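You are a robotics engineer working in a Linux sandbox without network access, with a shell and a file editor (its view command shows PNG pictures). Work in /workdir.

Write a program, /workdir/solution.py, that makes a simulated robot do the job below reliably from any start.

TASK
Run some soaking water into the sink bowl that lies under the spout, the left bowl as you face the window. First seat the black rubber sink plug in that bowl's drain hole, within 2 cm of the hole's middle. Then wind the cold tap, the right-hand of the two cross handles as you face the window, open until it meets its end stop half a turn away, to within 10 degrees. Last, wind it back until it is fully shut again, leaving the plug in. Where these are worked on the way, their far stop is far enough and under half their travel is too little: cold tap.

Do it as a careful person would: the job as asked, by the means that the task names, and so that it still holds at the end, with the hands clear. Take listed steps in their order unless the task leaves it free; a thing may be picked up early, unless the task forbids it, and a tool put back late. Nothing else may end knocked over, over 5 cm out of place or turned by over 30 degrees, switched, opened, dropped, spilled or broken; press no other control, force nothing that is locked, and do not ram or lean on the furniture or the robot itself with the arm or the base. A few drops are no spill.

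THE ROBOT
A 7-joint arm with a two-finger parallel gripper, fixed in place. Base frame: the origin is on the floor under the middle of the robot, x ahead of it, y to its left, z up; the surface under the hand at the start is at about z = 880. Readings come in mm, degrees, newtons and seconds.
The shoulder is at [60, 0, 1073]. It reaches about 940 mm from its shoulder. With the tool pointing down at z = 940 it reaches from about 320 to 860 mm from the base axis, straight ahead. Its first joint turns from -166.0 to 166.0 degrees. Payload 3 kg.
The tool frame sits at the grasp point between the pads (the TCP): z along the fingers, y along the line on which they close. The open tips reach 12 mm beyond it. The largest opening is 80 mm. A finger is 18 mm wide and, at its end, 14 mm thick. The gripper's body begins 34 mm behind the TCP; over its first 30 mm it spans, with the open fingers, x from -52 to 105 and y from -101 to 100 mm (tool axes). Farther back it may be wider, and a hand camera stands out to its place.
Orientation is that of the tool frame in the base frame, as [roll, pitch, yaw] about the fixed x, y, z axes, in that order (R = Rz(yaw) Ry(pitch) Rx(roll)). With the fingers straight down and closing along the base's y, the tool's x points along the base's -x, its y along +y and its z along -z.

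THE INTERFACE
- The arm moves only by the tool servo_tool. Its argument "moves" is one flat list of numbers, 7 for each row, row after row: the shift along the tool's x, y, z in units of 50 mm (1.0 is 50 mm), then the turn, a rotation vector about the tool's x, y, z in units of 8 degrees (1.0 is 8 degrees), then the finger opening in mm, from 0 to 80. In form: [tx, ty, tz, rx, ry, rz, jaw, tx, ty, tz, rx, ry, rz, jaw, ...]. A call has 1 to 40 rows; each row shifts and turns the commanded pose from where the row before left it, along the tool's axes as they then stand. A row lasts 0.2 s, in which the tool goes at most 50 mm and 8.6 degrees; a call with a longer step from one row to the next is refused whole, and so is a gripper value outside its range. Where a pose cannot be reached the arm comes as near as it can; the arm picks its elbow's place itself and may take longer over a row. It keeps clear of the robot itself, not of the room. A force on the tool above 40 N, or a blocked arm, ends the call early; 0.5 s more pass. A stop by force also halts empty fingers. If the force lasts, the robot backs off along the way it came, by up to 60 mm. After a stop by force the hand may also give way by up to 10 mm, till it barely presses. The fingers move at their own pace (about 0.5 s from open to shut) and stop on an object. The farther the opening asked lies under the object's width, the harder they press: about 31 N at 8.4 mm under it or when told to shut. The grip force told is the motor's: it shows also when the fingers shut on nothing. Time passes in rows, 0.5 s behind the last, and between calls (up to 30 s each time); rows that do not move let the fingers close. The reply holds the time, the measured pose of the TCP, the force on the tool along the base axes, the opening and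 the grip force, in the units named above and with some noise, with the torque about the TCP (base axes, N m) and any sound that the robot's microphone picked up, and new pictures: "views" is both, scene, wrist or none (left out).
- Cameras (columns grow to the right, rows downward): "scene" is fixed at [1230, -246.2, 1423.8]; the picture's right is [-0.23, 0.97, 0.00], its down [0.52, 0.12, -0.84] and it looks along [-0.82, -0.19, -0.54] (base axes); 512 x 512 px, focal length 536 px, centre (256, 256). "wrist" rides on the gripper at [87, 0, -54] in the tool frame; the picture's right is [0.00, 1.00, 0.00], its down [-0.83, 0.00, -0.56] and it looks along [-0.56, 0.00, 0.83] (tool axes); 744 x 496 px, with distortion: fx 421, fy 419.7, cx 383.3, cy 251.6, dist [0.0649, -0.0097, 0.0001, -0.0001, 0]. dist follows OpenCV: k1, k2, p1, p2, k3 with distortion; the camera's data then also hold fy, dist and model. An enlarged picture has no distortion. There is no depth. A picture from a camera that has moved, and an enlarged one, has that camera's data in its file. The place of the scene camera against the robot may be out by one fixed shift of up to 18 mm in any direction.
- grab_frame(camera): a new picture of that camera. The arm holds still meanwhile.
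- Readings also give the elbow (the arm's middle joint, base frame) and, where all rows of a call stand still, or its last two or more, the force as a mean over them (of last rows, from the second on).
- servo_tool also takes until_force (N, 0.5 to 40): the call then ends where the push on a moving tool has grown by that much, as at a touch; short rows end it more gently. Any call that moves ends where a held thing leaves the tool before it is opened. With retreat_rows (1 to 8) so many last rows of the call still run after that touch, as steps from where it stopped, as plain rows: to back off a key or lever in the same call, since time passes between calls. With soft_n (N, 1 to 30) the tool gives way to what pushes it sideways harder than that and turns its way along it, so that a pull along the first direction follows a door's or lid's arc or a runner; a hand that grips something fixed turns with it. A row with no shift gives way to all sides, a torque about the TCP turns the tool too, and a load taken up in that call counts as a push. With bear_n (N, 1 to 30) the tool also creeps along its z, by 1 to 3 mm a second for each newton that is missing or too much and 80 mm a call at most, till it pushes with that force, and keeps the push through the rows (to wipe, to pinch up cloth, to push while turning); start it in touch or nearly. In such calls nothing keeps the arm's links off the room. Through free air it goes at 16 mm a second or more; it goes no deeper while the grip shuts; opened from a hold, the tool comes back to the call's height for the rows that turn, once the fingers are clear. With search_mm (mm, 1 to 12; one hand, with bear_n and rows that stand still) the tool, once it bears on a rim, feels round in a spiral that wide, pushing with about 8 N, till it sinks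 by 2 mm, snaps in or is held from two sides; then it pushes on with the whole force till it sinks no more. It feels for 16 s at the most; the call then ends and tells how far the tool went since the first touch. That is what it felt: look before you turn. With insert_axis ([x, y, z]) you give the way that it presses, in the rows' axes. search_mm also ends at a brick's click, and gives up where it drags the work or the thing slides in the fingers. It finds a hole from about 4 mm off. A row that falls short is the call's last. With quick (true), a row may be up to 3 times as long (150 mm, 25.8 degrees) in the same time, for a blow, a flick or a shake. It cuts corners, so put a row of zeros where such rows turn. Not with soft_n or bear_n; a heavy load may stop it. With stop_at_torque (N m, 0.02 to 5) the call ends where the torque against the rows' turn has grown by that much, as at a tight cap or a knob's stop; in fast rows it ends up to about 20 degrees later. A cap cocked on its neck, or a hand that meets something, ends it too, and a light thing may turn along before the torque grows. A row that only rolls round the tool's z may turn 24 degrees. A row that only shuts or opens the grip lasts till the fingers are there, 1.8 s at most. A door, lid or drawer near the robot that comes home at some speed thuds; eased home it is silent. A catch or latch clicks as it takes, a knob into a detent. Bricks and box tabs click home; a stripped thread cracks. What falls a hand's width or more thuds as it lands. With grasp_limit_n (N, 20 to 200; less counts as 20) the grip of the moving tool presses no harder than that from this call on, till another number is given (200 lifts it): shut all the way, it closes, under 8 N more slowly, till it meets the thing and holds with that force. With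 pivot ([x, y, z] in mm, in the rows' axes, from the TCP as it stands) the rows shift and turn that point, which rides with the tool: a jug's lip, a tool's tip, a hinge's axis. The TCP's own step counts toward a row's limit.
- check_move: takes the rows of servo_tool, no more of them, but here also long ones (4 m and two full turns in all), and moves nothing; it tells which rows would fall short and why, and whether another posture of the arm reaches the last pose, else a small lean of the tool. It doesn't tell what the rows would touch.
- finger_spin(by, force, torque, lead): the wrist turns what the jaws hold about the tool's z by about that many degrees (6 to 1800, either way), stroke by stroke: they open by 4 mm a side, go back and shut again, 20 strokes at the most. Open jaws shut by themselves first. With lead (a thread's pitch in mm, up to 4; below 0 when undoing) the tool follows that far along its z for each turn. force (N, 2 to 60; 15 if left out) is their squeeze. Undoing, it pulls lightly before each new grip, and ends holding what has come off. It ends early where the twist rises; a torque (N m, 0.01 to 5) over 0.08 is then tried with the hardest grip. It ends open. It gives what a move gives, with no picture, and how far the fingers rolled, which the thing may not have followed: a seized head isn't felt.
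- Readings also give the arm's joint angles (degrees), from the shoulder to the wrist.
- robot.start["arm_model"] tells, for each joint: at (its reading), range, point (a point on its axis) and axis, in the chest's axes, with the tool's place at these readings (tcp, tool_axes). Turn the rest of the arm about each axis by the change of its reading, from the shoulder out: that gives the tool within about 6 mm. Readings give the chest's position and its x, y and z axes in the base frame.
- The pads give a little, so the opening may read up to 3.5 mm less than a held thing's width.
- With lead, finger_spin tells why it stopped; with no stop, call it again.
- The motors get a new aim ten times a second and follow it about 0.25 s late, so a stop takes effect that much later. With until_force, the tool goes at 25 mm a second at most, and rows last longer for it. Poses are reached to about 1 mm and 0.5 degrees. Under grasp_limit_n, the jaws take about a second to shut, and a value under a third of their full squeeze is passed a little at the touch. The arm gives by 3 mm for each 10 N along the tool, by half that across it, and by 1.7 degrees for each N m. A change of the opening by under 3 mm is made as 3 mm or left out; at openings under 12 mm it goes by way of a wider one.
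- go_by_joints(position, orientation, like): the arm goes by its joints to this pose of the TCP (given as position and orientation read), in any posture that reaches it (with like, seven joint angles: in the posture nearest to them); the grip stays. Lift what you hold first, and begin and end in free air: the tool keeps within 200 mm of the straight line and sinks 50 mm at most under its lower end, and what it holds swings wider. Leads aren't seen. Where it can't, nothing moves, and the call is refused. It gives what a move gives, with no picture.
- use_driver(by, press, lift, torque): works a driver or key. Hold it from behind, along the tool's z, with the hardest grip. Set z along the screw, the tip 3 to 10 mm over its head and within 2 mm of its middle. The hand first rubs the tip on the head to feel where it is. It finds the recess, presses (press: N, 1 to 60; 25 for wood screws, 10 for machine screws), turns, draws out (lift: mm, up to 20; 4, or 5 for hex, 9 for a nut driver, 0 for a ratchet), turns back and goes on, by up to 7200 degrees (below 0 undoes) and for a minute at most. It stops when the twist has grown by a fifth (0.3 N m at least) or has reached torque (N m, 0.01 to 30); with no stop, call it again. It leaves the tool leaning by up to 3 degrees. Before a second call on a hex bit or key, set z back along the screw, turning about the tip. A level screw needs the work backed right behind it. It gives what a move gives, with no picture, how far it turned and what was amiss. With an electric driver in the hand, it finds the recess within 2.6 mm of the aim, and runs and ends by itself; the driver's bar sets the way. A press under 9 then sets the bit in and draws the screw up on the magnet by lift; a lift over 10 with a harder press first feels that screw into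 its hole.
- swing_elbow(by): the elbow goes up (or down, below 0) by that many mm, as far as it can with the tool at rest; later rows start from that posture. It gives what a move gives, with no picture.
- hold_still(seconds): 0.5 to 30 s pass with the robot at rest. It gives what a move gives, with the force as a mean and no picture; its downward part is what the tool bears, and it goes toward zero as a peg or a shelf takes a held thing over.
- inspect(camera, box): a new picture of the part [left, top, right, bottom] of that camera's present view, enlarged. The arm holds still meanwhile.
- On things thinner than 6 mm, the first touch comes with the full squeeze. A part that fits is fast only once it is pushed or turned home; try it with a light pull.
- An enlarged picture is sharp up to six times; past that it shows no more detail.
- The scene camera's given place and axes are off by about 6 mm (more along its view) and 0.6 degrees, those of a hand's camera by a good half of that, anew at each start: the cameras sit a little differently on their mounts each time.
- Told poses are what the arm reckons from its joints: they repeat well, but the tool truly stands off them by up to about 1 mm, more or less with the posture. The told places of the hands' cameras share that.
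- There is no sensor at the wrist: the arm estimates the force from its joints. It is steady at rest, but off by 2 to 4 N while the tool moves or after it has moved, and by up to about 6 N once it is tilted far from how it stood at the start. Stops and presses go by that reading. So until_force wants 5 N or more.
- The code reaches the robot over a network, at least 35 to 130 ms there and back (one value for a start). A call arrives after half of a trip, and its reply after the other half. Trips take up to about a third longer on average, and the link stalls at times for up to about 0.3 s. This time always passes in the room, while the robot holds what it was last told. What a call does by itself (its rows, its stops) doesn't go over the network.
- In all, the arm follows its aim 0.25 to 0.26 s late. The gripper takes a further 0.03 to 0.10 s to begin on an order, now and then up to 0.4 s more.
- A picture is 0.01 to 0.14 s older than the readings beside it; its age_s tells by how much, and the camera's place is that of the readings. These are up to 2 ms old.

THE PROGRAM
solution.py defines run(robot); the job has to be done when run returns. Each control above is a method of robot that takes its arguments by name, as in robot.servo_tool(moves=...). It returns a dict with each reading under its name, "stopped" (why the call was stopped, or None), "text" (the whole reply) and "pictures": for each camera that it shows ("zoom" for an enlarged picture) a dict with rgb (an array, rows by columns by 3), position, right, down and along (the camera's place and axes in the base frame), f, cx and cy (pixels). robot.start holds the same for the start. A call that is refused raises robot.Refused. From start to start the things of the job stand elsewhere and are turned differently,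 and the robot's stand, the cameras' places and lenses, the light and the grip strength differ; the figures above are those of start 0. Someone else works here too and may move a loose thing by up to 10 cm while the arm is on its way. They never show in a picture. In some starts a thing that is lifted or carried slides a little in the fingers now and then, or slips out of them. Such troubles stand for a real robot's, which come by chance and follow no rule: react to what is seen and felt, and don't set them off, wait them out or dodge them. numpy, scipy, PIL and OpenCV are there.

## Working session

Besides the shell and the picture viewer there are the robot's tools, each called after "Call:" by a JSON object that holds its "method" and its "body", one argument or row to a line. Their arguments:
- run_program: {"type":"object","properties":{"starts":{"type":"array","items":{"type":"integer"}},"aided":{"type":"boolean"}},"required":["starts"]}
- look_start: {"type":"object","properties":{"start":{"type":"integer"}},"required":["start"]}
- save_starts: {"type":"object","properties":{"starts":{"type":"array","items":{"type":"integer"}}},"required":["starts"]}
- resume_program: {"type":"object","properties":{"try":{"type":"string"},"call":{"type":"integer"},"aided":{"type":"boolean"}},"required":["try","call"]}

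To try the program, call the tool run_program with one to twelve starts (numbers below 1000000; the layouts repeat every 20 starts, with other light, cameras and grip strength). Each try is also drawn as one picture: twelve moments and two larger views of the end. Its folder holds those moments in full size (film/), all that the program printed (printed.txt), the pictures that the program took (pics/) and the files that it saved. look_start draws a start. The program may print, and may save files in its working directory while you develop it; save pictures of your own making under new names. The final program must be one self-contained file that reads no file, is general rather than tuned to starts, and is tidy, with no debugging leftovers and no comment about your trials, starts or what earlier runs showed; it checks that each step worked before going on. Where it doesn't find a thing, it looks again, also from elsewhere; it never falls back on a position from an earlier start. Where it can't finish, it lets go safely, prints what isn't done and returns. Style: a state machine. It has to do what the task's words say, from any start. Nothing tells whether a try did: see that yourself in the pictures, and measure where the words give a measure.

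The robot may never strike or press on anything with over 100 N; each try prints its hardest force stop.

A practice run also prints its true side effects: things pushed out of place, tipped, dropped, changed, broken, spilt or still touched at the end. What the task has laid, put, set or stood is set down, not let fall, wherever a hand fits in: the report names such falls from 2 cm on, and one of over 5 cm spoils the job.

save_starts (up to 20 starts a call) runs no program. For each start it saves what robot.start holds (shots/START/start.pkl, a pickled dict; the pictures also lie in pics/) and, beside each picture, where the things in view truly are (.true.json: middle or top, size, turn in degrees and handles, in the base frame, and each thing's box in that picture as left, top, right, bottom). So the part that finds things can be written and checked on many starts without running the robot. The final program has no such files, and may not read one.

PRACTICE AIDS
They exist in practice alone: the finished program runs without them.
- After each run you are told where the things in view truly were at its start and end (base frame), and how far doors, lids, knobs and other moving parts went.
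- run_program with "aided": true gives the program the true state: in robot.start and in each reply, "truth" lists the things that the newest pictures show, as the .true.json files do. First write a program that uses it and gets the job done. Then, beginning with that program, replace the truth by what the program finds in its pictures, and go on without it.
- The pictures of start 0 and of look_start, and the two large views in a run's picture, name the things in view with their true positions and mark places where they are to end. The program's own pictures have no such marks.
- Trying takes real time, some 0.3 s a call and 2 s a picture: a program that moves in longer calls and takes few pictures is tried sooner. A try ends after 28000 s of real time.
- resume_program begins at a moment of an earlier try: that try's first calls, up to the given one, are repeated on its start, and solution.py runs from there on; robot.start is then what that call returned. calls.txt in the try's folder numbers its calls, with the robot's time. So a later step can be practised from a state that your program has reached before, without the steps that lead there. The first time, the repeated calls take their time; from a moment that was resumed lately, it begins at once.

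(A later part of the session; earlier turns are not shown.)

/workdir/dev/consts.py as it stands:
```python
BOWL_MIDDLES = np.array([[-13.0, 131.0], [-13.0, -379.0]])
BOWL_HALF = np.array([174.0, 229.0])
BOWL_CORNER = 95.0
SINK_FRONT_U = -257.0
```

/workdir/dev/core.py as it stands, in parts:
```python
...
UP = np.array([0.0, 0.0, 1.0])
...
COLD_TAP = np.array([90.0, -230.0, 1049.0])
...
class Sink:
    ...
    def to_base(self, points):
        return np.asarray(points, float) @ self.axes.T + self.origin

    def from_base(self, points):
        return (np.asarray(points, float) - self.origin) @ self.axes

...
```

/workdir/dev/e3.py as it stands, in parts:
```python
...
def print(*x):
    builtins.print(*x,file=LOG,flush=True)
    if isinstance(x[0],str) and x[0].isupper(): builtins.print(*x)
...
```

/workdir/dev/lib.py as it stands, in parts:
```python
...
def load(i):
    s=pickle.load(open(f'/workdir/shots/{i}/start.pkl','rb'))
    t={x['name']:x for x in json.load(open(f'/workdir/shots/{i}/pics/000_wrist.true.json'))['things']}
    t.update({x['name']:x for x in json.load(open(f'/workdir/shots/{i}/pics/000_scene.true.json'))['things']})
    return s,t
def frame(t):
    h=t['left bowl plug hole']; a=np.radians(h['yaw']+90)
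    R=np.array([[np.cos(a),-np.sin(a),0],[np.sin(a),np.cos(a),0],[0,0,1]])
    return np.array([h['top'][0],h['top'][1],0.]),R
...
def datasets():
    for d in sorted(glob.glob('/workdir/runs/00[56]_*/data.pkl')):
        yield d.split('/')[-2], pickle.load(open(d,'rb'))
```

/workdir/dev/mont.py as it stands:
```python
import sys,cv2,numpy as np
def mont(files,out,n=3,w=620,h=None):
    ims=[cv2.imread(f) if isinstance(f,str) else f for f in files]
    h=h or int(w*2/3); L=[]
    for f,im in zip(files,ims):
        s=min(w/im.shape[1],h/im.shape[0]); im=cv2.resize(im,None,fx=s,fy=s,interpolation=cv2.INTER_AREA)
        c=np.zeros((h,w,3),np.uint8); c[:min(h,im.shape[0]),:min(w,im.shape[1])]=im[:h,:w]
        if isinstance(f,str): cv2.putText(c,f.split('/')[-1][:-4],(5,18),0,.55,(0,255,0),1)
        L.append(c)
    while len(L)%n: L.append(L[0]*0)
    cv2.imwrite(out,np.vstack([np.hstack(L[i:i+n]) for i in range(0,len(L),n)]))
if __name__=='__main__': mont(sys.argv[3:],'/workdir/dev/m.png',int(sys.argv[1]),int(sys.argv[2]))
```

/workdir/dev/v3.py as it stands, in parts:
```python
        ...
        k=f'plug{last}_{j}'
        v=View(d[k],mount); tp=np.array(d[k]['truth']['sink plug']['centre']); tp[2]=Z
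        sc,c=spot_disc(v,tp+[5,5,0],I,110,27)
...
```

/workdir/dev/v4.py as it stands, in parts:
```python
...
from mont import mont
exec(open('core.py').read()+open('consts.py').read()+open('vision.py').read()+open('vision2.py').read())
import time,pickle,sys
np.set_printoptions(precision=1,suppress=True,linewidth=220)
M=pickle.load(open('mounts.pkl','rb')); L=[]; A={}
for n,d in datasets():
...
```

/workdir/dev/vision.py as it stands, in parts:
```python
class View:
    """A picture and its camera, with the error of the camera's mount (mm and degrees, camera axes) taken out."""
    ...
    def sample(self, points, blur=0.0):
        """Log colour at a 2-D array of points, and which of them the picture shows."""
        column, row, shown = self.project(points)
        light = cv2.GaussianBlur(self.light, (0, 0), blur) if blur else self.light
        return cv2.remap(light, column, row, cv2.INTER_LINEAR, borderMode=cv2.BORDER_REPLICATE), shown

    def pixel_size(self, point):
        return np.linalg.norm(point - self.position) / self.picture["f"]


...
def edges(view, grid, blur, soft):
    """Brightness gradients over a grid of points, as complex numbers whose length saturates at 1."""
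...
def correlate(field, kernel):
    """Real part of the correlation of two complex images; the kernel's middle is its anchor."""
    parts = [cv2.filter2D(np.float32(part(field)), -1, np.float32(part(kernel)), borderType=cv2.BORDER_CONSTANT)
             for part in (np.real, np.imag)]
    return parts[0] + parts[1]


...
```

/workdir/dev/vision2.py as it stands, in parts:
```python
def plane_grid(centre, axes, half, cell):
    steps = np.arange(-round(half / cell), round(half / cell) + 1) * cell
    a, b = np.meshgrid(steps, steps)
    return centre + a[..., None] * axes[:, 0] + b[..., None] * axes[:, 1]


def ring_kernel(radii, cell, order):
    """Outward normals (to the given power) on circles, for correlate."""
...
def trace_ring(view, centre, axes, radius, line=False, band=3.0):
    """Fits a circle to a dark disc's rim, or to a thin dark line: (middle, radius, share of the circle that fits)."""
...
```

View /workdir/dev/m.png

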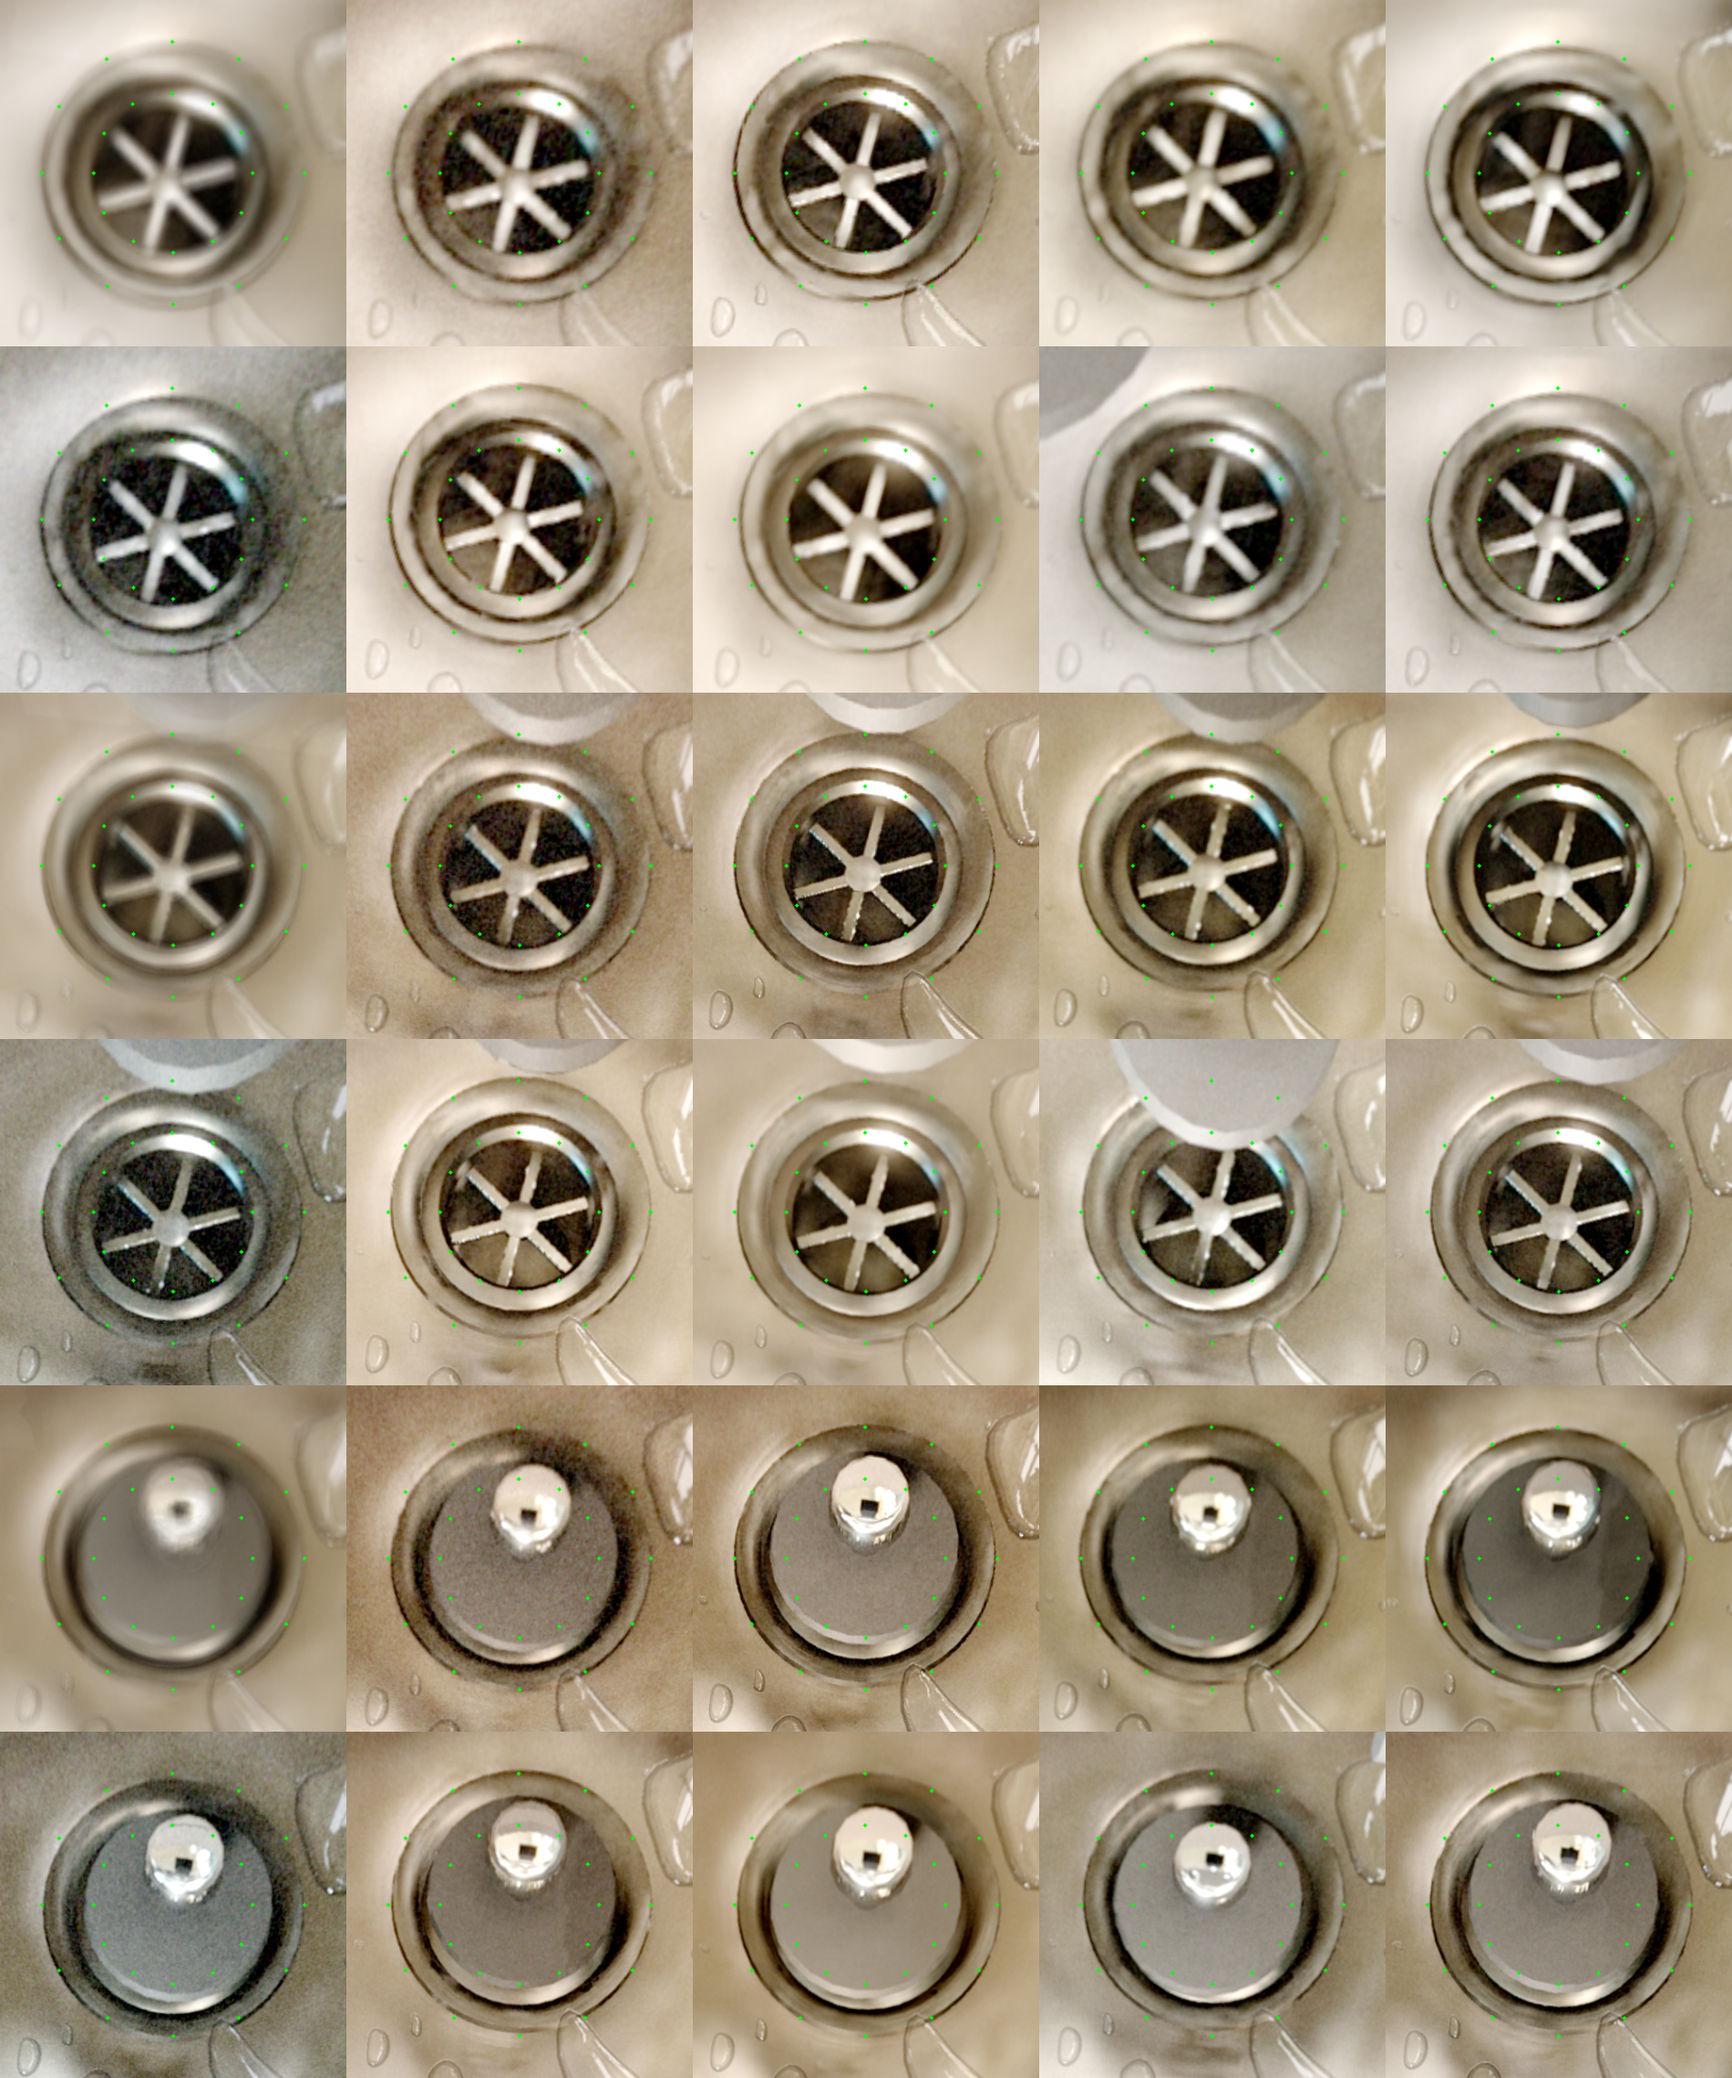

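```bash
cd /workdir/dev; cat > v5.py <<'E'
from lib import load, datasets, rect, frame
from mont import mont
exec(open('core.py').read()+open('consts.py').read()+open('vision.py').read()+open('vision2.py').read())
import time,pickle,sys
np.set_printoptions(precision=1,suppress=True,linewidth=220)
M=pickle.load(open('mounts.pkl','rb')); I=np.eye(3); E={}
def spot_drain(view,centre,half):
    cell=max(0.8,view.pixel_size(centre))
    grid=plane_grid(centre,I,half+45,cell)
    rim=edges(view,grid,1.0,0.04); hole=edges(view,grid-4*UP,1.0,0.04)
    a=correlate(rim*rim,ring_kernel([27,29,31,36,38.5],cell,2)); b=correlate(hole,ring_kernel([21,22,23],cell,1))
    score=(a+b)/2
    score[np.linalg.norm(grid-centre,axis=-1)>half]=-1
    peak=np.unravel_index(score.argmax(),score.shape)
    s2=score.copy(); s2[np.linalg.norm(grid-grid[peak],axis=-1)<12]=-1
    return score[peak],grid[peak],s2.max()
for n,d in datasets():
    o,R=frame(d['t']); s=Sink(*o[:2],d['t']['left bowl plug hole']['yaw']+90); out=[]
    for k in ('survey','drain0','drain1'):
        v=View(d[k],M[n]); sc,c,s2=spot_drain(v,s.to_base([3,3,744]),60)
        c1,r1,h1=trace_ring(v,c,I,37.5,line=True)
        c2,r2,h2=trace_ring(v,c-4*UP,I,22)
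        e=[*s.from_base(c)[:2],*s.from_base(c1)[:2],r1,*s.from_base(c2)[:2],r2]; E.setdefault(k,[]).append(e)
        out.append('%.2f/%.2f %4.1f %4.1f  L %4.1f %4.1f %.1f %.2f  H %4.1f %4.1f %.1f %.2f'%(sc,s2,*e[:5],h1,*e[5:],h2))
    print(n[9:].ljust(3),' | '.join(out))
for k in E: print(k,np.mean(E[k],0),np.std(E[k],0))
E
python v5.py
```

```text
0   0.55/0.32  5.8  3.0  L  6.2  3.2 33.1 0.66  H  5.4  3.2 21.7 0.85 | 0.57/0.30  0.2  0.2  L  0.9  0.5 37.3 0.78  H  0.9 -0.0 22.6 0.73 | 0.64/0.35  0.2  1.3  L  0.4  0.7 37.3 0.81  H  0.3  0.4 22.7 0.73
1   0.61/0.36  1.0  1.0  L -1.7 -1.7 37.3 0.69  H  1.1 -0.4 23.1 0.89 | 0.65/0.31 -1.0 -0.2  L -0.5 -0.6 37.4 0.92  H -0.4 -1.0 22.8 0.72 | 0.64/0.34 -0.2 -0.2  L -0.4 -0.7 37.5 0.88  H -0.2 -0.9 22.9 0.68
2   0.47/0.37 -3.0  1.0  L -5.4  1.1 37.8 0.59  H -2.5  2.4 21.8 0.80 | 0.64/0.35 -1.0 -1.0  L -1.1 -0.7 37.1 0.92  H -1.2 -1.1 22.5 0.71 | 0.65/0.36 -1.0 -0.2  L -1.0 -0.9 37.2 0.92  H -1.3 -1.2 22.7 0.64
4   0.58/0.39  1.0  3.0  L  3.9  5.9 37.1 0.42  H -0.1  2.0 22.2 0.87 | 0.69/0.32 -1.0  0.6  L -1.0  0.9 37.1 0.97  H -0.9  0.5 22.7 0.70 | 0.64/0.33 -1.0  1.4  L -0.9  0.7 37.2 0.98  H -1.2  0.4 22.7 0.64
5   0.62/0.31  3.0  1.0  L -0.8  0.0 37.8 0.55  H  2.0  1.6 22.3 0.93 | 0.59/0.33 -1.0  2.2  L -0.7  1.8 37.2 0.84  H -0.8  1.3 22.6 0.71 | 0.64/0.32 -0.2  2.2  L -0.2  1.7 37.3 0.85  H -0.3  1.6 22.8 0.71
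6   0.60/0.38  3.0 -1.0  L  0.6 -3.7 36.7 0.89  H  2.9 -2.4 23.0 0.89 | 0.64/0.30 -1.0 -1.8  L -0.0 -1.6 37.3 0.97  H -0.2 -2.0 22.7 0.71 | 0.61/0.34  0.6 -0.2  L  0.3 -1.2 37.4 0.97  H  0.2 -1.4 22.9 0.67
7   0.56/0.31 -1.2  1.6  L -5.4 -1.0 35.7 0.62  H -1.2  1.4 22.2 0.82 | 0.66/0.33  1.3  1.3  L  1.4  1.0 37.5 0.86  H  1.3  0.7 22.6 0.77 | 0.66/0.35  0.2  1.3  L  0.6  0.3 37.6 0.92  H  0.7  0.1 22.9 0.72
8   0.58/0.39  3.0 -3.0  L  8.2 -2.9 37.8 0.33  H  2.0 -3.9 22.4 0.88 | 0.65/0.34 -0.2 -0.2  L -0.3 -0.7 37.2 0.86  H -0.6 -1.0 22.7 0.78 | 0.54/0.25 -1.0 -0.2  L  0.3 -1.3 37.4 0.70  H -0.0 -1.1 22.8 0.58
29  0.61/0.38 -2.9  1.0  L -5.2 -0.8 38.3 0.72  H -3.7  0.6 22.2 0.89 | 0.68/0.32 -0.2  1.4  L  0.0  0.8 37.2 0.90  H  0.0  0.5 22.6 0.82 | 0.65/0.36  0.6  0.6  L  0.7 -0.2 37.4 0.93  H  0.5 -0.4 22.9 0.69
30  0.63/0.40  3.0  8.6  L  1.2  7.7 37.8 0.82  H  2.9  8.5 22.7 0.92 | 0.65/0.32  0.2  2.4  L  0.2  2.3 37.3 1.00  H  0.3  2.0 22.8 0.64 | 0.62/0.35 -0.4  3.0  L -0.2  1.8 37.4 0.88  H -0.3  1.7 22.9 0.67
31  0.59/0.34 -1.0 -1.0  L -2.7 -2.4 38.5 0.51  H -2.2 -2.3 22.1 0.83 | 0.68/0.30 -1.8 -1.0  L -2.0 -1.2 37.1 0.94  H -2.0 -1.6 22.6 0.68 | 0.62/0.30 -1.0 -0.2  L -1.1 -1.1 37.3 0.82  H -1.4 -1.2 22.8 0.65
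32  0.57/0.37  0.2  0.2  L -3.1 -0.6 37.8 0.79  H  0.0  0.7 22.2 0.85 | 0.67/0.34 -0.4 -0.4  L -0.8 -0.7 37.3 0.93  H -1.0 -1.2 22.7 0.68 | 0.66/0.36 -1.0  0.2  L -1.0 -0.7 37.4 0.94  H -1.3 -1.0 22.8 0.65
35  0.54/0.36  3.0  3.0  L -0.9  1.5 37.4 0.60  H  2.2  2.7 22.2 0.80 | 0.64/0.34 -0.2 -0.2  L -0.3 -0.4 37.3 0.91  H -0.3 -0.8 22.8 0.68 | 0.65/0.34 -0.2 -0.2  L -0.3 -0.7 37.5 0.93  H -0.6 -0.9 22.9 0.65
36  0.48/0.38  3.0  1.0  L -0.4 -0.3 38.3 0.57  H  2.1  1.1 22.1 0.75 | 0.64/0.35  0.6 -0.2  L  0.8 -0.3 37.3 0.93  H  0.7 -0.8 22.8 0.72 | 0.59/0.33 -0.2  1.4  L  0.6  0.0 37.5 0.95  H  0.3 -0.1 22.9 0.65
37  0.54/0.37 -1.3 10.1  L -4.1  8.2 37.2 0.83  H -1.6  9.8 22.3 0.78 | 0.62/0.34  0.7  1.9  L  0.4  1.6 37.1 0.97  H  0.4  1.2 22.7 0.61 | 0.63/0.32  0.2  1.3  L -0.2  0.4 37.2 0.96  H -0.4  0.2 22.7 0.64
38  0.49/0.35 -1.0  3.0  L -4.4  1.2 37.0 0.51  H -0.3  3.4 21.5 0.72 | 0.57/0.32  0.6  0.6  L  0.4  0.3 37.2 0.87  H  0.1  0.0 22.6 0.63 | 0.64/0.33 -0.2  1.4  L  0.1  0.2 37.2 0.93  H -0.2 -0.1 22.6 0.64
39  0.59/0.40  1.0  1.0  L -0.3 -0.2 38.3 0.74  H  1.3  1.1 22.5 0.88 | 0.65/0.34 -0.2  3.0  L -0.2  2.2 37.2 0.89  H -0.6  2.0 22.8 0.63 | 0.63/0.37 -0.2  3.0  L -0.4  1.8 37.3 0.99  H -0.4  1.7 22.8 0.65
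43  0.62/0.37  3.0  5.8  L -1.2  4.4 37.6 0.58  H  2.4  6.6 22.2 0.91 | 0.62/0.33  0.7  1.9  L  0.6  2.1 37.2 0.86  H  0.4  1.7 22.7 0.65 | 0.65/0.35  0.7  1.9  L  1.0  1.1 37.3 0.91  H  0.7  0.9 22.8 0.64
53  0.53/0.34  7.0  3.0  L  1.8  0.4 36.3 0.66  H  7.1  2.4 22.2 0.92 | 0.58/0.35  1.4  0.6  L  1.5  0.2 37.2 0.89  H  1.4 -0.2 22.7 0.60 | 0.64/0.34  1.4  0.6  L  2.0  0.2 37.4 0.83  H  1.8 -0.0 22.8 0.68
54  0.60/0.35 -1.2  1.6  L -3.1 -0.2 37.7 0.58  H -1.5  0.8 22.5 0.91 | 0.49/0.24  1.3  0.2  L  0.2 -1.1 37.3 0.68  H -0.0 -1.1 22.9 0.60 | 0.39/0.25 -1.0  1.3  L  0.0 -1.9 37.6 0.79  H  0.0 -2.8 24.5 0.62
survey [ 1.3  2.2 -0.8  1.  37.3  0.9  2.  22.3] [2.7 3.  3.6 3.2 1.2 2.6 3.3 0.4]
drain0 [-0.   0.6 -0.   0.3 37.2 -0.1 -0.  22.7] [0.9 1.2 0.8 1.2 0.1 0.8 1.2 0.1]
drain1 [-0.2  1.   0.  -0.  37.4 -0.2 -0.2 22.9] [0.7 1.  0.8 1.1 0.1 0.8 1.1 0.4]
```

```bash
cd /workdir/dev; cat > v6.py <<'E'
from lib import load, datasets, rect, frame
from mont import mont
exec(open('core.py').read()+open('consts.py').read()+open('vision.py').read()+open('vision2.py').read())
import time,pickle,sys
np.set_printoptions(precision=1,suppress=True,linewidth=220)
M=pickle.load(open('mounts.pkl','rb')); I=np.eye(3); E={}
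def spot_plug(view,centre,half,allowed=None):
    cell=max(0.8,view.pixel_size(centre))
    grid=plane_grid(centre,I,half+32,cell)
    rim=edges(view,grid,1.0,0.04)
    outline=correlate(rim*rim,ring_kernel([27],cell,2))
    def mean(lift,radii):
        c,sh=view.sample(grid+lift*UP,0.6)
        return correlate(c.mean(axis=2),ring_kernel(radii,cell,0))
    knob=mean(15,np.arange(2,8.))-mean(0,np.arange(14,25.))
    score=outline*np.clip(knob/0.8,0,1)
    score[np.linalg.norm(grid-centre,axis=-1)>half]=-1
    if allowed: score[~allowed(grid)]=-1
    peak=np.unravel_index(score.argmax(),score.shape)
    s2=score.copy(); s2[np.linalg.norm(grid-grid[peak],axis=-1)<15]=-1
    return score[peak],grid[peak],s2.max(),outline[peak],knob[peak]
for n,d in datasets():
    o,R=frame(d['t']); s=Sink(*o[:2],d['t']['left bowl plug hole']['yaw']+90); out=[]
    last=max(int(k[4]) for k in d if k.startswith('plug'))
    for k in ('survey',f'plug{last}_0','seated','end','drain0'):
        v=View(d[k],M[n] if k!='survey' else np.zeros(6)); tp=np.array(d[k]['truth']['sink plug']['centre']); tp[2]-=6
        if k=='survey': r=spot_plug(v,s.to_base([-390,-125,889]),600,lambda g:np.abs(s.from_base(g)[...,0]+370)<170)
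        elif k=='drain0': tp=s.to_base([0,0,747]); r=spot_plug(v,tp,60)
        elif k=='end': r=spot_plug(v,tp+[3,3,0],330)
        else: r=spot_plug(v,tp+[3,3,0],110)
        e=(r[1]-tp)@R
        out.append('%.2f/%.2f o%.2f k%.1f %4.1f %4.1f'%(r[0],r[2],r[3],r[4],e[0],e[1]))
    print(n[9:].ljust(3),' | '.join(out))
E
python v6.py
```

```text
0   0.93/0.04 o0.93 k0.9  1.2  2.9 | 0.93/0.06 o0.93 k0.8 -0.6  0.3 | 0.67/0.12 o0.67 k0.9 -0.6  0.3 | 0.28/0.24 o0.34 k0.7 135.1 -40.8 | 0.52/0.19 o0.64 k0.6 -4.5 10.2
1   0.62/0.05 o0.92 k0.5 -1.7 -3.4 | 0.80/0.04 o0.90 k0.7  0.2 -1.0 | 0.62/0.12 o0.65 k0.8 -0.6 -0.2 | 0.32/0.29 o0.36 k0.7 130.9 -213.7 | 0.43/0.18 o0.62 k0.6 -5.6  8.8
2   0.92/0.06 o0.92 k1.2 -7.2  0.2 | 0.91/0.06 o0.91 k1.1 -1.4 -0.2 | 0.75/0.16 o0.75 k1.0 -3.0 -1.0 | 0.38/0.33 o0.38 k0.8 130.5 -214.1 | 0.46/0.15 o0.68 k0.5 -6.4  8.8
4   0.85/0.04 o0.85 k0.9  1.0 -2.3 | 0.89/0.07 o0.89 k0.9 -1.4  0.6 | 0.65/0.27 o0.65 k1.3 -0.6 -0.2 | 0.42/0.36 o0.42 k0.8 130.1 -213.5 | 0.47/0.14 o0.75 k0.5 -6.4 10.4
5   0.94/0.04 o0.94 k0.9 -4.0 -4.0 | 0.64/0.05 o0.88 k0.6 -0.2  1.4 | 0.74/0.14 o0.74 k0.8  0.6  2.2 | 0.38/0.36 o0.38 k0.8 137.3 -220.2 | 0.38/0.22 o0.56 k0.5 -6.4 10.4
6   0.97/0.04 o0.97 k1.4  2.0 -4.4 | 0.95/0.04 o0.95 k1.2 -0.2 -1.0 | 0.61/0.14 o0.61 k1.1 -0.2 -1.0 | 0.31/0.24 o0.31 k0.8 128.1 -215.4 | 0.45/0.14 o0.66 k0.6 -7.2  7.2
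7   0.50/0.06 o0.78 k0.5 -3.3  2.1 | 0.63/0.07 o0.89 k0.6  0.6  0.3 | 0.57/0.09 o0.66 k0.7  0.6  0.3 | 0.35/0.33 o0.40 k0.7 -23.6 -235.8 | 0.47/0.17 o0.69 k0.5 -4.5 10.2
8   0.94/0.04 o0.94 k0.9 -1.5 -6.2 | 0.86/0.07 o0.93 k0.7 -0.2 -1.0 | 0.67/0.18 o0.74 k0.7  1.4 -2.6 | 0.37/0.24 o0.37 k0.9 126.4 -212.0 | 0.62/0.21 o0.67 k0.7 -6.4  8.0
29  0.96/0.04 o0.96 k0.9 -6.7 -0.8 | 0.96/0.07 o0.96 k0.9 -0.2 -0.2 | 0.66/0.12 o0.66 k0.8  1.4 -0.2 | 0.36/0.30 o0.41 k0.7 127.3 -212.0 | 0.44/0.20 o0.63 k0.6 -6.4  9.6
30  0.94/0.10 o0.94 k1.0 -3.3  8.5 | 0.84/0.08 o0.84 k1.0 -0.6  2.5 | 0.61/0.17 o0.61 k1.0 -1.1  2.0 | 0.33/0.33 o0.35 k0.8 129.9 -30.7 | 0.48/0.11 o0.73 k0.5 -5.1 11.9
31  0.96/0.04 o0.96 k1.0 -1.5 -6.3 | 0.94/0.04 o0.94 k0.8 -1.0 -0.2 | 0.67/0.14 o0.72 k0.7 -2.6  1.4 | 0.36/0.28 o0.36 k0.9 301.8 102.6 | 0.58/0.16 o0.71 k0.7 -7.2  8.0
32  0.93/0.04 o0.93 k1.1 -0.7  2.3 | 0.72/0.21 o0.84 k0.7 -1.4 -1.1 | 0.66/0.10 o0.66 k0.9 -1.4 -1.1 | 0.31/0.30 o0.31 k0.8 121.1 -212.6 | 0.53/0.17 o0.72 k0.6 -6.8  9.1
35  0.92/0.07 o0.92 k1.2 -3.0 -3.6 | 0.92/0.14 o0.92 k1.0 -1.0 -0.2 | 0.65/0.14 o0.65 k1.0 -0.2 -0.2 | 0.35/0.32 o0.40 k0.7 133.7 -214.9 | 0.55/0.15 o0.74 k0.6 -5.6  8.8
36  0.85/0.03 o0.95 k0.7 -2.7 -4.1 | 0.80/0.05 o0.93 k0.7  0.6 -0.2 | 0.48/0.13 o0.48 k1.0  1.4 -0.2 | 0.36/0.24 o0.38 k0.8 134.7 -209.3 | 0.45/0.15 o0.65 k0.6 -5.6  8.8
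37  0.96/0.05 o0.96 k1.3  1.1 -1.6 | 0.96/0.04 o0.96 k1.2  0.6  0.3 | 0.63/0.20 o0.63 k0.8 -1.1  4.2 | 0.34/0.33 o0.43 k0.6 -19.8 -227.2 | 0.53/0.14 o0.72 k0.6 -5.1 10.7
38  0.95/0.08 o0.95 k1.2 -1.8  3.0 | 0.96/0.04 o0.96 k1.1 -0.2 -1.0 | 0.56/0.11 o0.56 k1.0 -0.2 -0.2 | 0.32/0.32 o0.36 k0.7 128.8 -38.9 | 0.51/0.15 o0.67 k0.6 -5.6  9.6
39  0.96/0.05 o0.96 k1.1  0.0  2.2 | 0.95/0.03 o0.95 k1.0 -0.2  0.6 | 0.67/0.28 o0.67 k1.1 -0.2  0.6 | 0.38/0.22 o0.39 k0.8 125.9 -209.1 | 0.36/0.18 o0.67 k0.4 -6.4 12.0
43  0.90/0.10 o0.90 k1.1  2.8  4.9 | 0.89/0.12 o0.89 k1.1  0.6  1.4 | 0.69/0.14 o0.69 k1.0 -0.6  1.4 | 0.32/0.29 o0.32 k0.8 128.2 -36.6 | 0.54/0.16 o0.68 k0.6 -4.5 11.3
53  0.89/0.04 o0.91 k0.8  4.0  2.3 | 0.63/0.04 o0.93 k0.5  1.0  0.6 | 0.69/0.10 o0.69 k0.9  1.8  0.6 | 0.31/0.30 o0.35 k0.7 137.9 -42.6 | 0.38/0.14 o0.66 k0.5 -5.6  8.8
54  0.96/0.05 o0.96 k0.9 -4.1 -4.9 | 0.90/0.17 o0.96 k0.8 -0.6  0.3 | 0.81/0.16 o0.81 k0.9 -1.1 -0.3 | 0.29/0.28 o0.33 k0.7 126.9 -214.7 | 0.47/0.08 o0.62 k0.6 -6.2  6.2
```

```bash
cd /workdir/dev; python - <<'E'
s=open('v6.py').read()
s=s.replace("    score=outline*np.clip(knob/0.8,0,1)\n","    busy=correlate(np.abs(edges(view,grid,1.0,0.12))**2,ring_kernel(np.arange(14,24.),cell,0))\n    score=outline*np.clip(knob/0.5,0,1)-busy\n")
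s=s.replace("outline[peak],knob[peak]","outline[peak],busy[peak]").replace("k%.1f","b%.2f")
open('v6.py','w').write(s)
E
python v6.py; python - <<'E'
import sys; sys.path.insert(0,'/workdir/dev')
from lib import *
from mont import mont
D=list(datasets())
mont([(255*(d['end']['rgb'][200:496,250:650,::-1]/255)**.6).astype(np.uint8) for n,d in D[:4]],'/workdir/dev/m.png',2,800)
E
```

```text
0   0.73/0.02 o0.93 b0.20  1.2  2.9 | 0.75/0.02 o0.93 b0.17 -0.6  0.3 | 0.56/0.11 o0.72 b0.16 -0.6  3.7 | 0.02/0.02 o0.17 b0.05 118.3 271.7 | 0.15/0.03 o0.65 b0.50 -4.5  9.1
1   0.80/0.02 o0.92 b0.12 -1.7 -3.4 | 0.81/0.01 o0.95 b0.13 -0.6 -1.0 | 0.55/0.15 o0.66 b0.11 -0.6  0.6 | 0.03/0.02 o0.32 b0.04 12.8 -36.4 | 0.13/0.00 o0.64 b0.51 -5.6  8.0
2   0.71/0.03 o0.92 b0.21 -7.2  0.2 | 0.75/0.02 o0.91 b0.16 -1.4 -0.2 | 0.61/0.09 o0.75 b0.14 -3.0 -1.0 | 0.04/0.02 o0.33 b0.21 295.8 136.5 | 0.16/0.05 o0.70 b0.54 -6.4  8.0
4   0.71/0.04 o0.85 b0.13  1.0 -2.3 | 0.76/0.02 o0.89 b0.14 -1.4  0.6 | 0.51/0.23 o0.65 b0.15 -0.6 -0.2 | 0.02/0.02 o0.28 b0.07 110.2 68.5 | 0.16/-0.01 o0.75 b0.59 -6.4 10.4
5   0.88/0.05 o0.94 b0.06 -4.0 -4.0 | 0.73/0.02 o0.88 b0.15 -0.2  1.4 | 0.62/0.10 o0.74 b0.12  0.6  2.2 | 0.06/0.01 o0.26 b0.19 305.2 127.5 | 0.07/0.04 o0.58 b0.49 -8.8  8.8
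6   0.86/0.02 o0.97 b0.11  2.0 -5.6 | 0.80/0.02 o0.95 b0.15 -0.2 -1.0 | 0.47/0.14 o0.61 b0.14 -0.2 -1.0 | 0.02/0.01 o0.23 b0.04 255.2 -50.6 | 0.11/0.01 o0.69 b0.58 -6.4  7.2
7   0.65/0.03 o0.78 b0.13 -3.3  2.1 | 0.80/0.03 o0.92 b0.12 -0.6  0.3 | 0.57/0.11 o0.69 b0.13  1.7  2.5 | 0.04/0.03 o0.20 b0.04 244.2 -192.8 | 0.18/0.02 o0.70 b0.52 -4.0  9.6
8   0.89/0.02 o0.94 b0.05 -0.2 -6.2 | 0.81/0.07 o0.93 b0.13 -0.2 -1.8 | 0.62/0.12 o0.75 b0.13  1.4 -1.8 | 0.05/0.04 o0.39 b0.34 124.4 -219.9 | 0.15/0.07 o0.67 b0.52 -6.4  7.2
29  0.81/0.02 o0.95 b0.14 -5.5 -0.8 | 0.81/0.02 o0.96 b0.15  0.6 -0.2 | 0.55/0.11 o0.66 b0.11  1.4 -0.2 | 0.02/0.02 o0.24 b0.03 245.6 -46.3 | 0.12/0.03 o0.65 b0.53 -7.2  8.8
30  0.74/0.02 o0.94 b0.20 -3.3  8.5 | 0.69/0.02 o0.84 b0.14 -0.6  2.5 | 0.47/0.10 o0.61 b0.14 -1.1  2.0 | 0.04/0.01 o0.28 b0.07 110.4 28.0 | 0.15/0.09 o0.73 b0.58 -5.1 11.9
31  0.84/0.02 o0.96 b0.12 -1.5 -7.6 | 0.80/0.02 o0.94 b0.15 -1.0 -1.0 | 0.56/0.15 o0.72 b0.16 -2.6  1.4 | 0.02/0.01 o0.28 b0.07 11.0 -40.8 | 0.14/0.01 o0.71 b0.57 -6.4  8.0
32  0.90/0.02 o0.93 b0.03 -0.7  2.3 | 0.70/0.23 o0.84 b0.14 -1.4 -1.1 | 0.55/0.08 o0.66 b0.11 -1.4 -1.1 | 0.04/0.04 o0.25 b0.03 253.4 -46.5 | 0.20/0.04 o0.76 b0.57 -6.2  8.5
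35  0.74/0.02 o0.92 b0.19 -3.0 -3.6 | 0.79/0.06 o0.92 b0.13 -1.0 -0.2 | 0.53/0.10 o0.65 b0.12 -0.2 -0.2 | 0.03/0.02 o0.23 b0.17 306.1 106.0 | 0.18/0.03 o0.74 b0.56 -5.6  8.8
36  0.80/0.02 o0.95 b0.15 -2.7 -4.1 | 0.78/0.02 o0.93 b0.15  0.6 -0.2 | 0.39/0.10 o0.57 b0.18  0.6  4.6 | 0.02/0.02 o0.27 b0.23 120.9 -260.4 | 0.08/-0.01 o0.66 b0.58 -5.6  8.0
37  0.80/0.04 o0.96 b0.16  1.1 -1.6 | 0.81/0.02 o0.96 b0.15  0.6  0.3 | 0.46/0.13 o0.61 b0.15 -0.6  0.3 | 0.02/0.02 o0.41 b0.13 91.7 132.7 | 0.16/0.05 o0.72 b0.56 -5.1 10.7
38  0.71/0.03 o0.95 b0.24 -1.8  3.0 | 0.79/0.02 o0.96 b0.16 -0.2 -1.0 | 0.46/0.08 o0.65 b0.19 -1.0  4.6 | 0.04/0.03 o0.32 b0.05 110.8 70.9 | 0.12/0.05 o0.68 b0.56 -5.6  8.8
39  0.81/0.03 o0.96 b0.15  0.0  2.2 | 0.78/0.01 o0.95 b0.17 -0.2  0.6 | 0.54/0.22 o0.67 b0.14 -0.2  0.6 | 0.03/0.02 o0.40 b0.38 123.9 -213.1 | 0.01/-0.00 o0.69 b0.56 -7.2 11.2
43  0.69/0.03 o0.90 b0.21  1.9  4.0 | 0.72/0.03 o0.89 b0.16  0.6  1.4 | 0.57/0.14 o0.69 b0.12 -0.6  1.4 | 0.05/0.02 o0.29 b0.24 300.1 138.1 | 0.12/0.02 o0.68 b0.56 -4.5 11.3
53  0.79/0.03 o0.94 b0.15  2.8  2.3 | 0.79/0.04 o0.93 b0.14  1.0  0.6 | 0.57/0.05 o0.69 b0.12  1.8  0.6 | 0.03/0.02 o0.20 b0.02 120.0 272.9 | 0.09/0.07 o0.66 b0.52 -5.6  8.8
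54  0.92/0.02 o0.96 b0.04 -4.1 -4.9 | 0.91/0.17 o0.96 b0.05 -0.0 -0.3 | 0.68/0.09 o0.81 b0.13 -1.1 -0.3 | 0.02/0.02 o0.14 b0.01 253.8 -115.7 | 0.09/0.02 o0.64 b0.54 -5.7  6.8
```

View /workdir/dev/m.png

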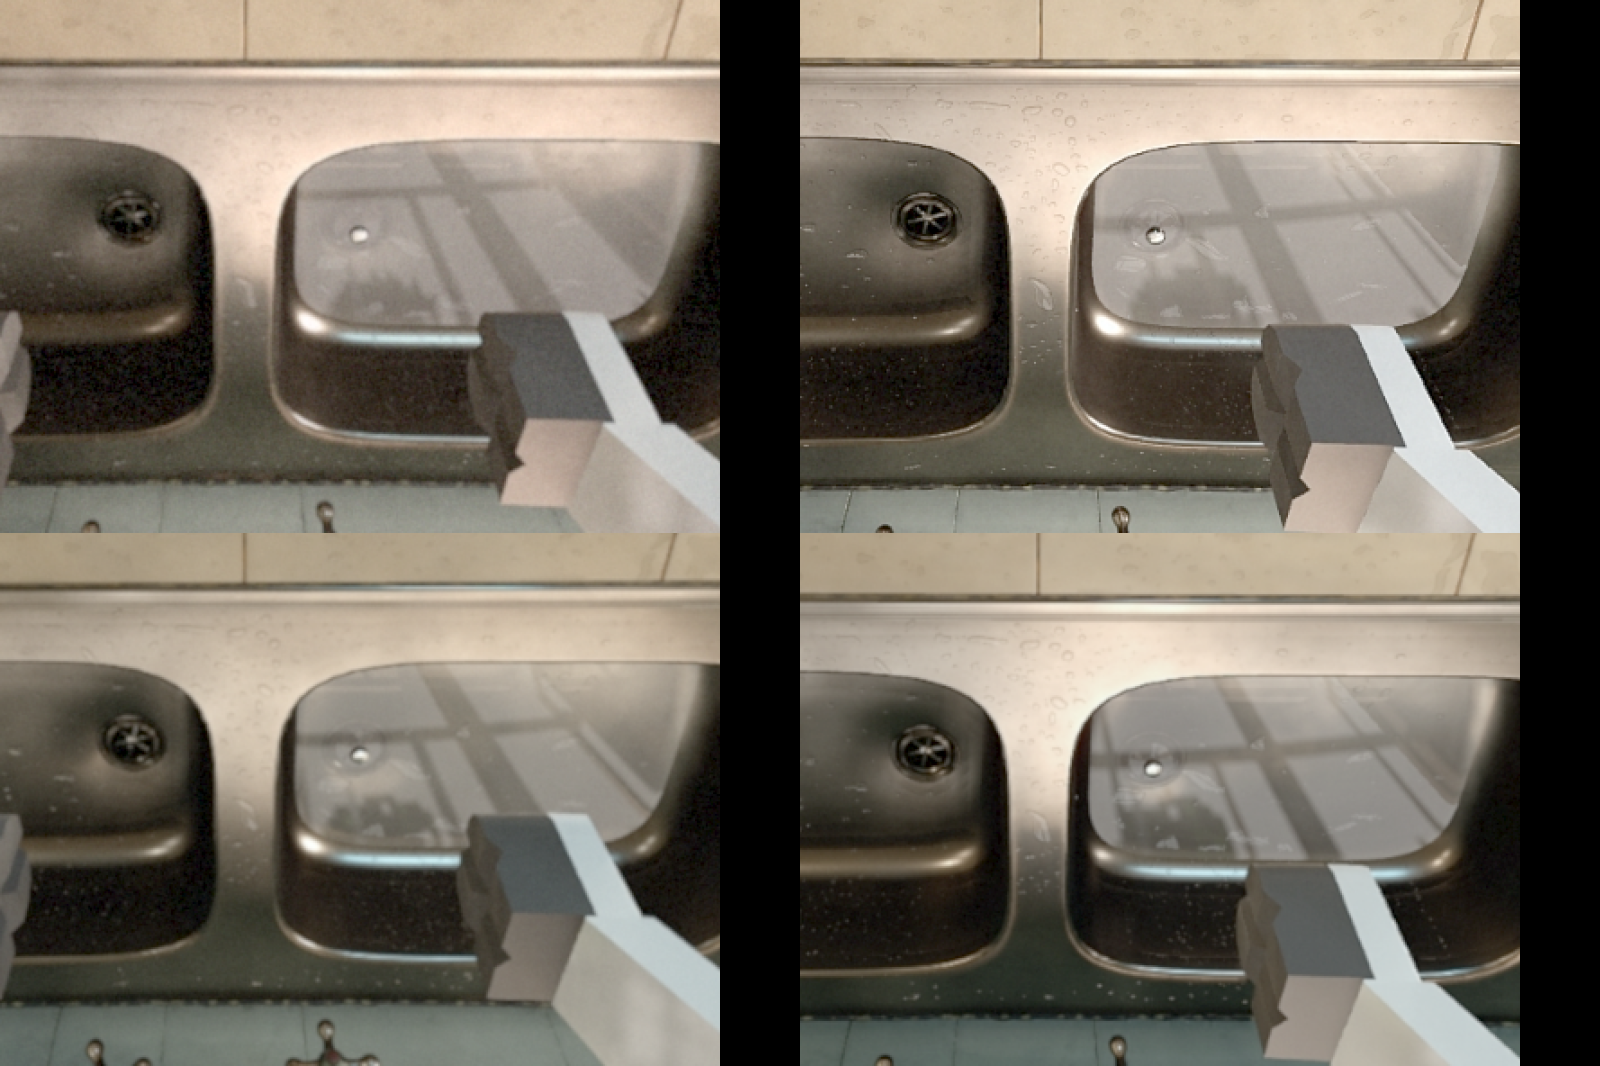

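```bash
cd /workdir/dev; cat > v7.py <<'E'
from lib import load, datasets, rect, frame
from mont import mont
exec(open('core.py').read()+open('consts.py').read()+open('vision.py').read()+open('vision2.py').read())
import time,pickle,sys
M=pickle.load(open('mounts.pkl','rb')); L=[]; A={}
def arms(angle):
    pts=[];nn=[]
    for k in range(4):
        d=np.exp(1j*np.radians(angle+90*k))
        for a in np.radians(np.arange(-130,131,10)):
            pts.append(d*(30+7.6*np.exp(1j*a))); nn.append(d*np.exp(1j*a))
        for r in np.arange(13,23,1.3):
            for sg in (1,-1): pts.append(d*(r+1j*sg*(4+(22-r)*.25))); nn.append(d*1j*sg)
    return np.array(pts),np.array(nn)
for n,d in datasets():
    o,R=frame(d['t']); s=Sink(*o[:2],d['t']['left bowl plug hole']['yaw']+90); out=[]
    ax=np.column_stack([-s.v,-UP,s.u])
    for k in ('tap0','tap1','tap2'):
        v=View(d[k],M[n]); c,sh=v.sample(plane_grid(s.to_base(COLD_TAP),ax,55,.25))
        g=np.clip((c-np.percentile(c,1))/(np.percentile(c,99.5)-np.percentile(c,1)),0,1)
        im=(g*255).astype(np.uint8)[:,:,::-1].copy(); A.setdefault(n,[]).append(im)
ims=[np.mean([x for n in A for x in A[n]],0).astype(np.uint8)]+[np.mean([A[n][k] for n in A],0).astype(np.uint8) for k in range(3)]
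for n in list(A)[::7]: ims+=[np.mean(A[n],0).astype(np.uint8)]+A[n]
for i,im in enumerate(ims):
    if i%4==0:
        for p in arms(-23)[0]: cv2.circle(im,(int(220+4*p.real),int(220+4*p.imag)),1,(0,255,0),-1)
mont(ims,'m.png',4,441,441)
E
python v7.py
```

```text
(no output)
```

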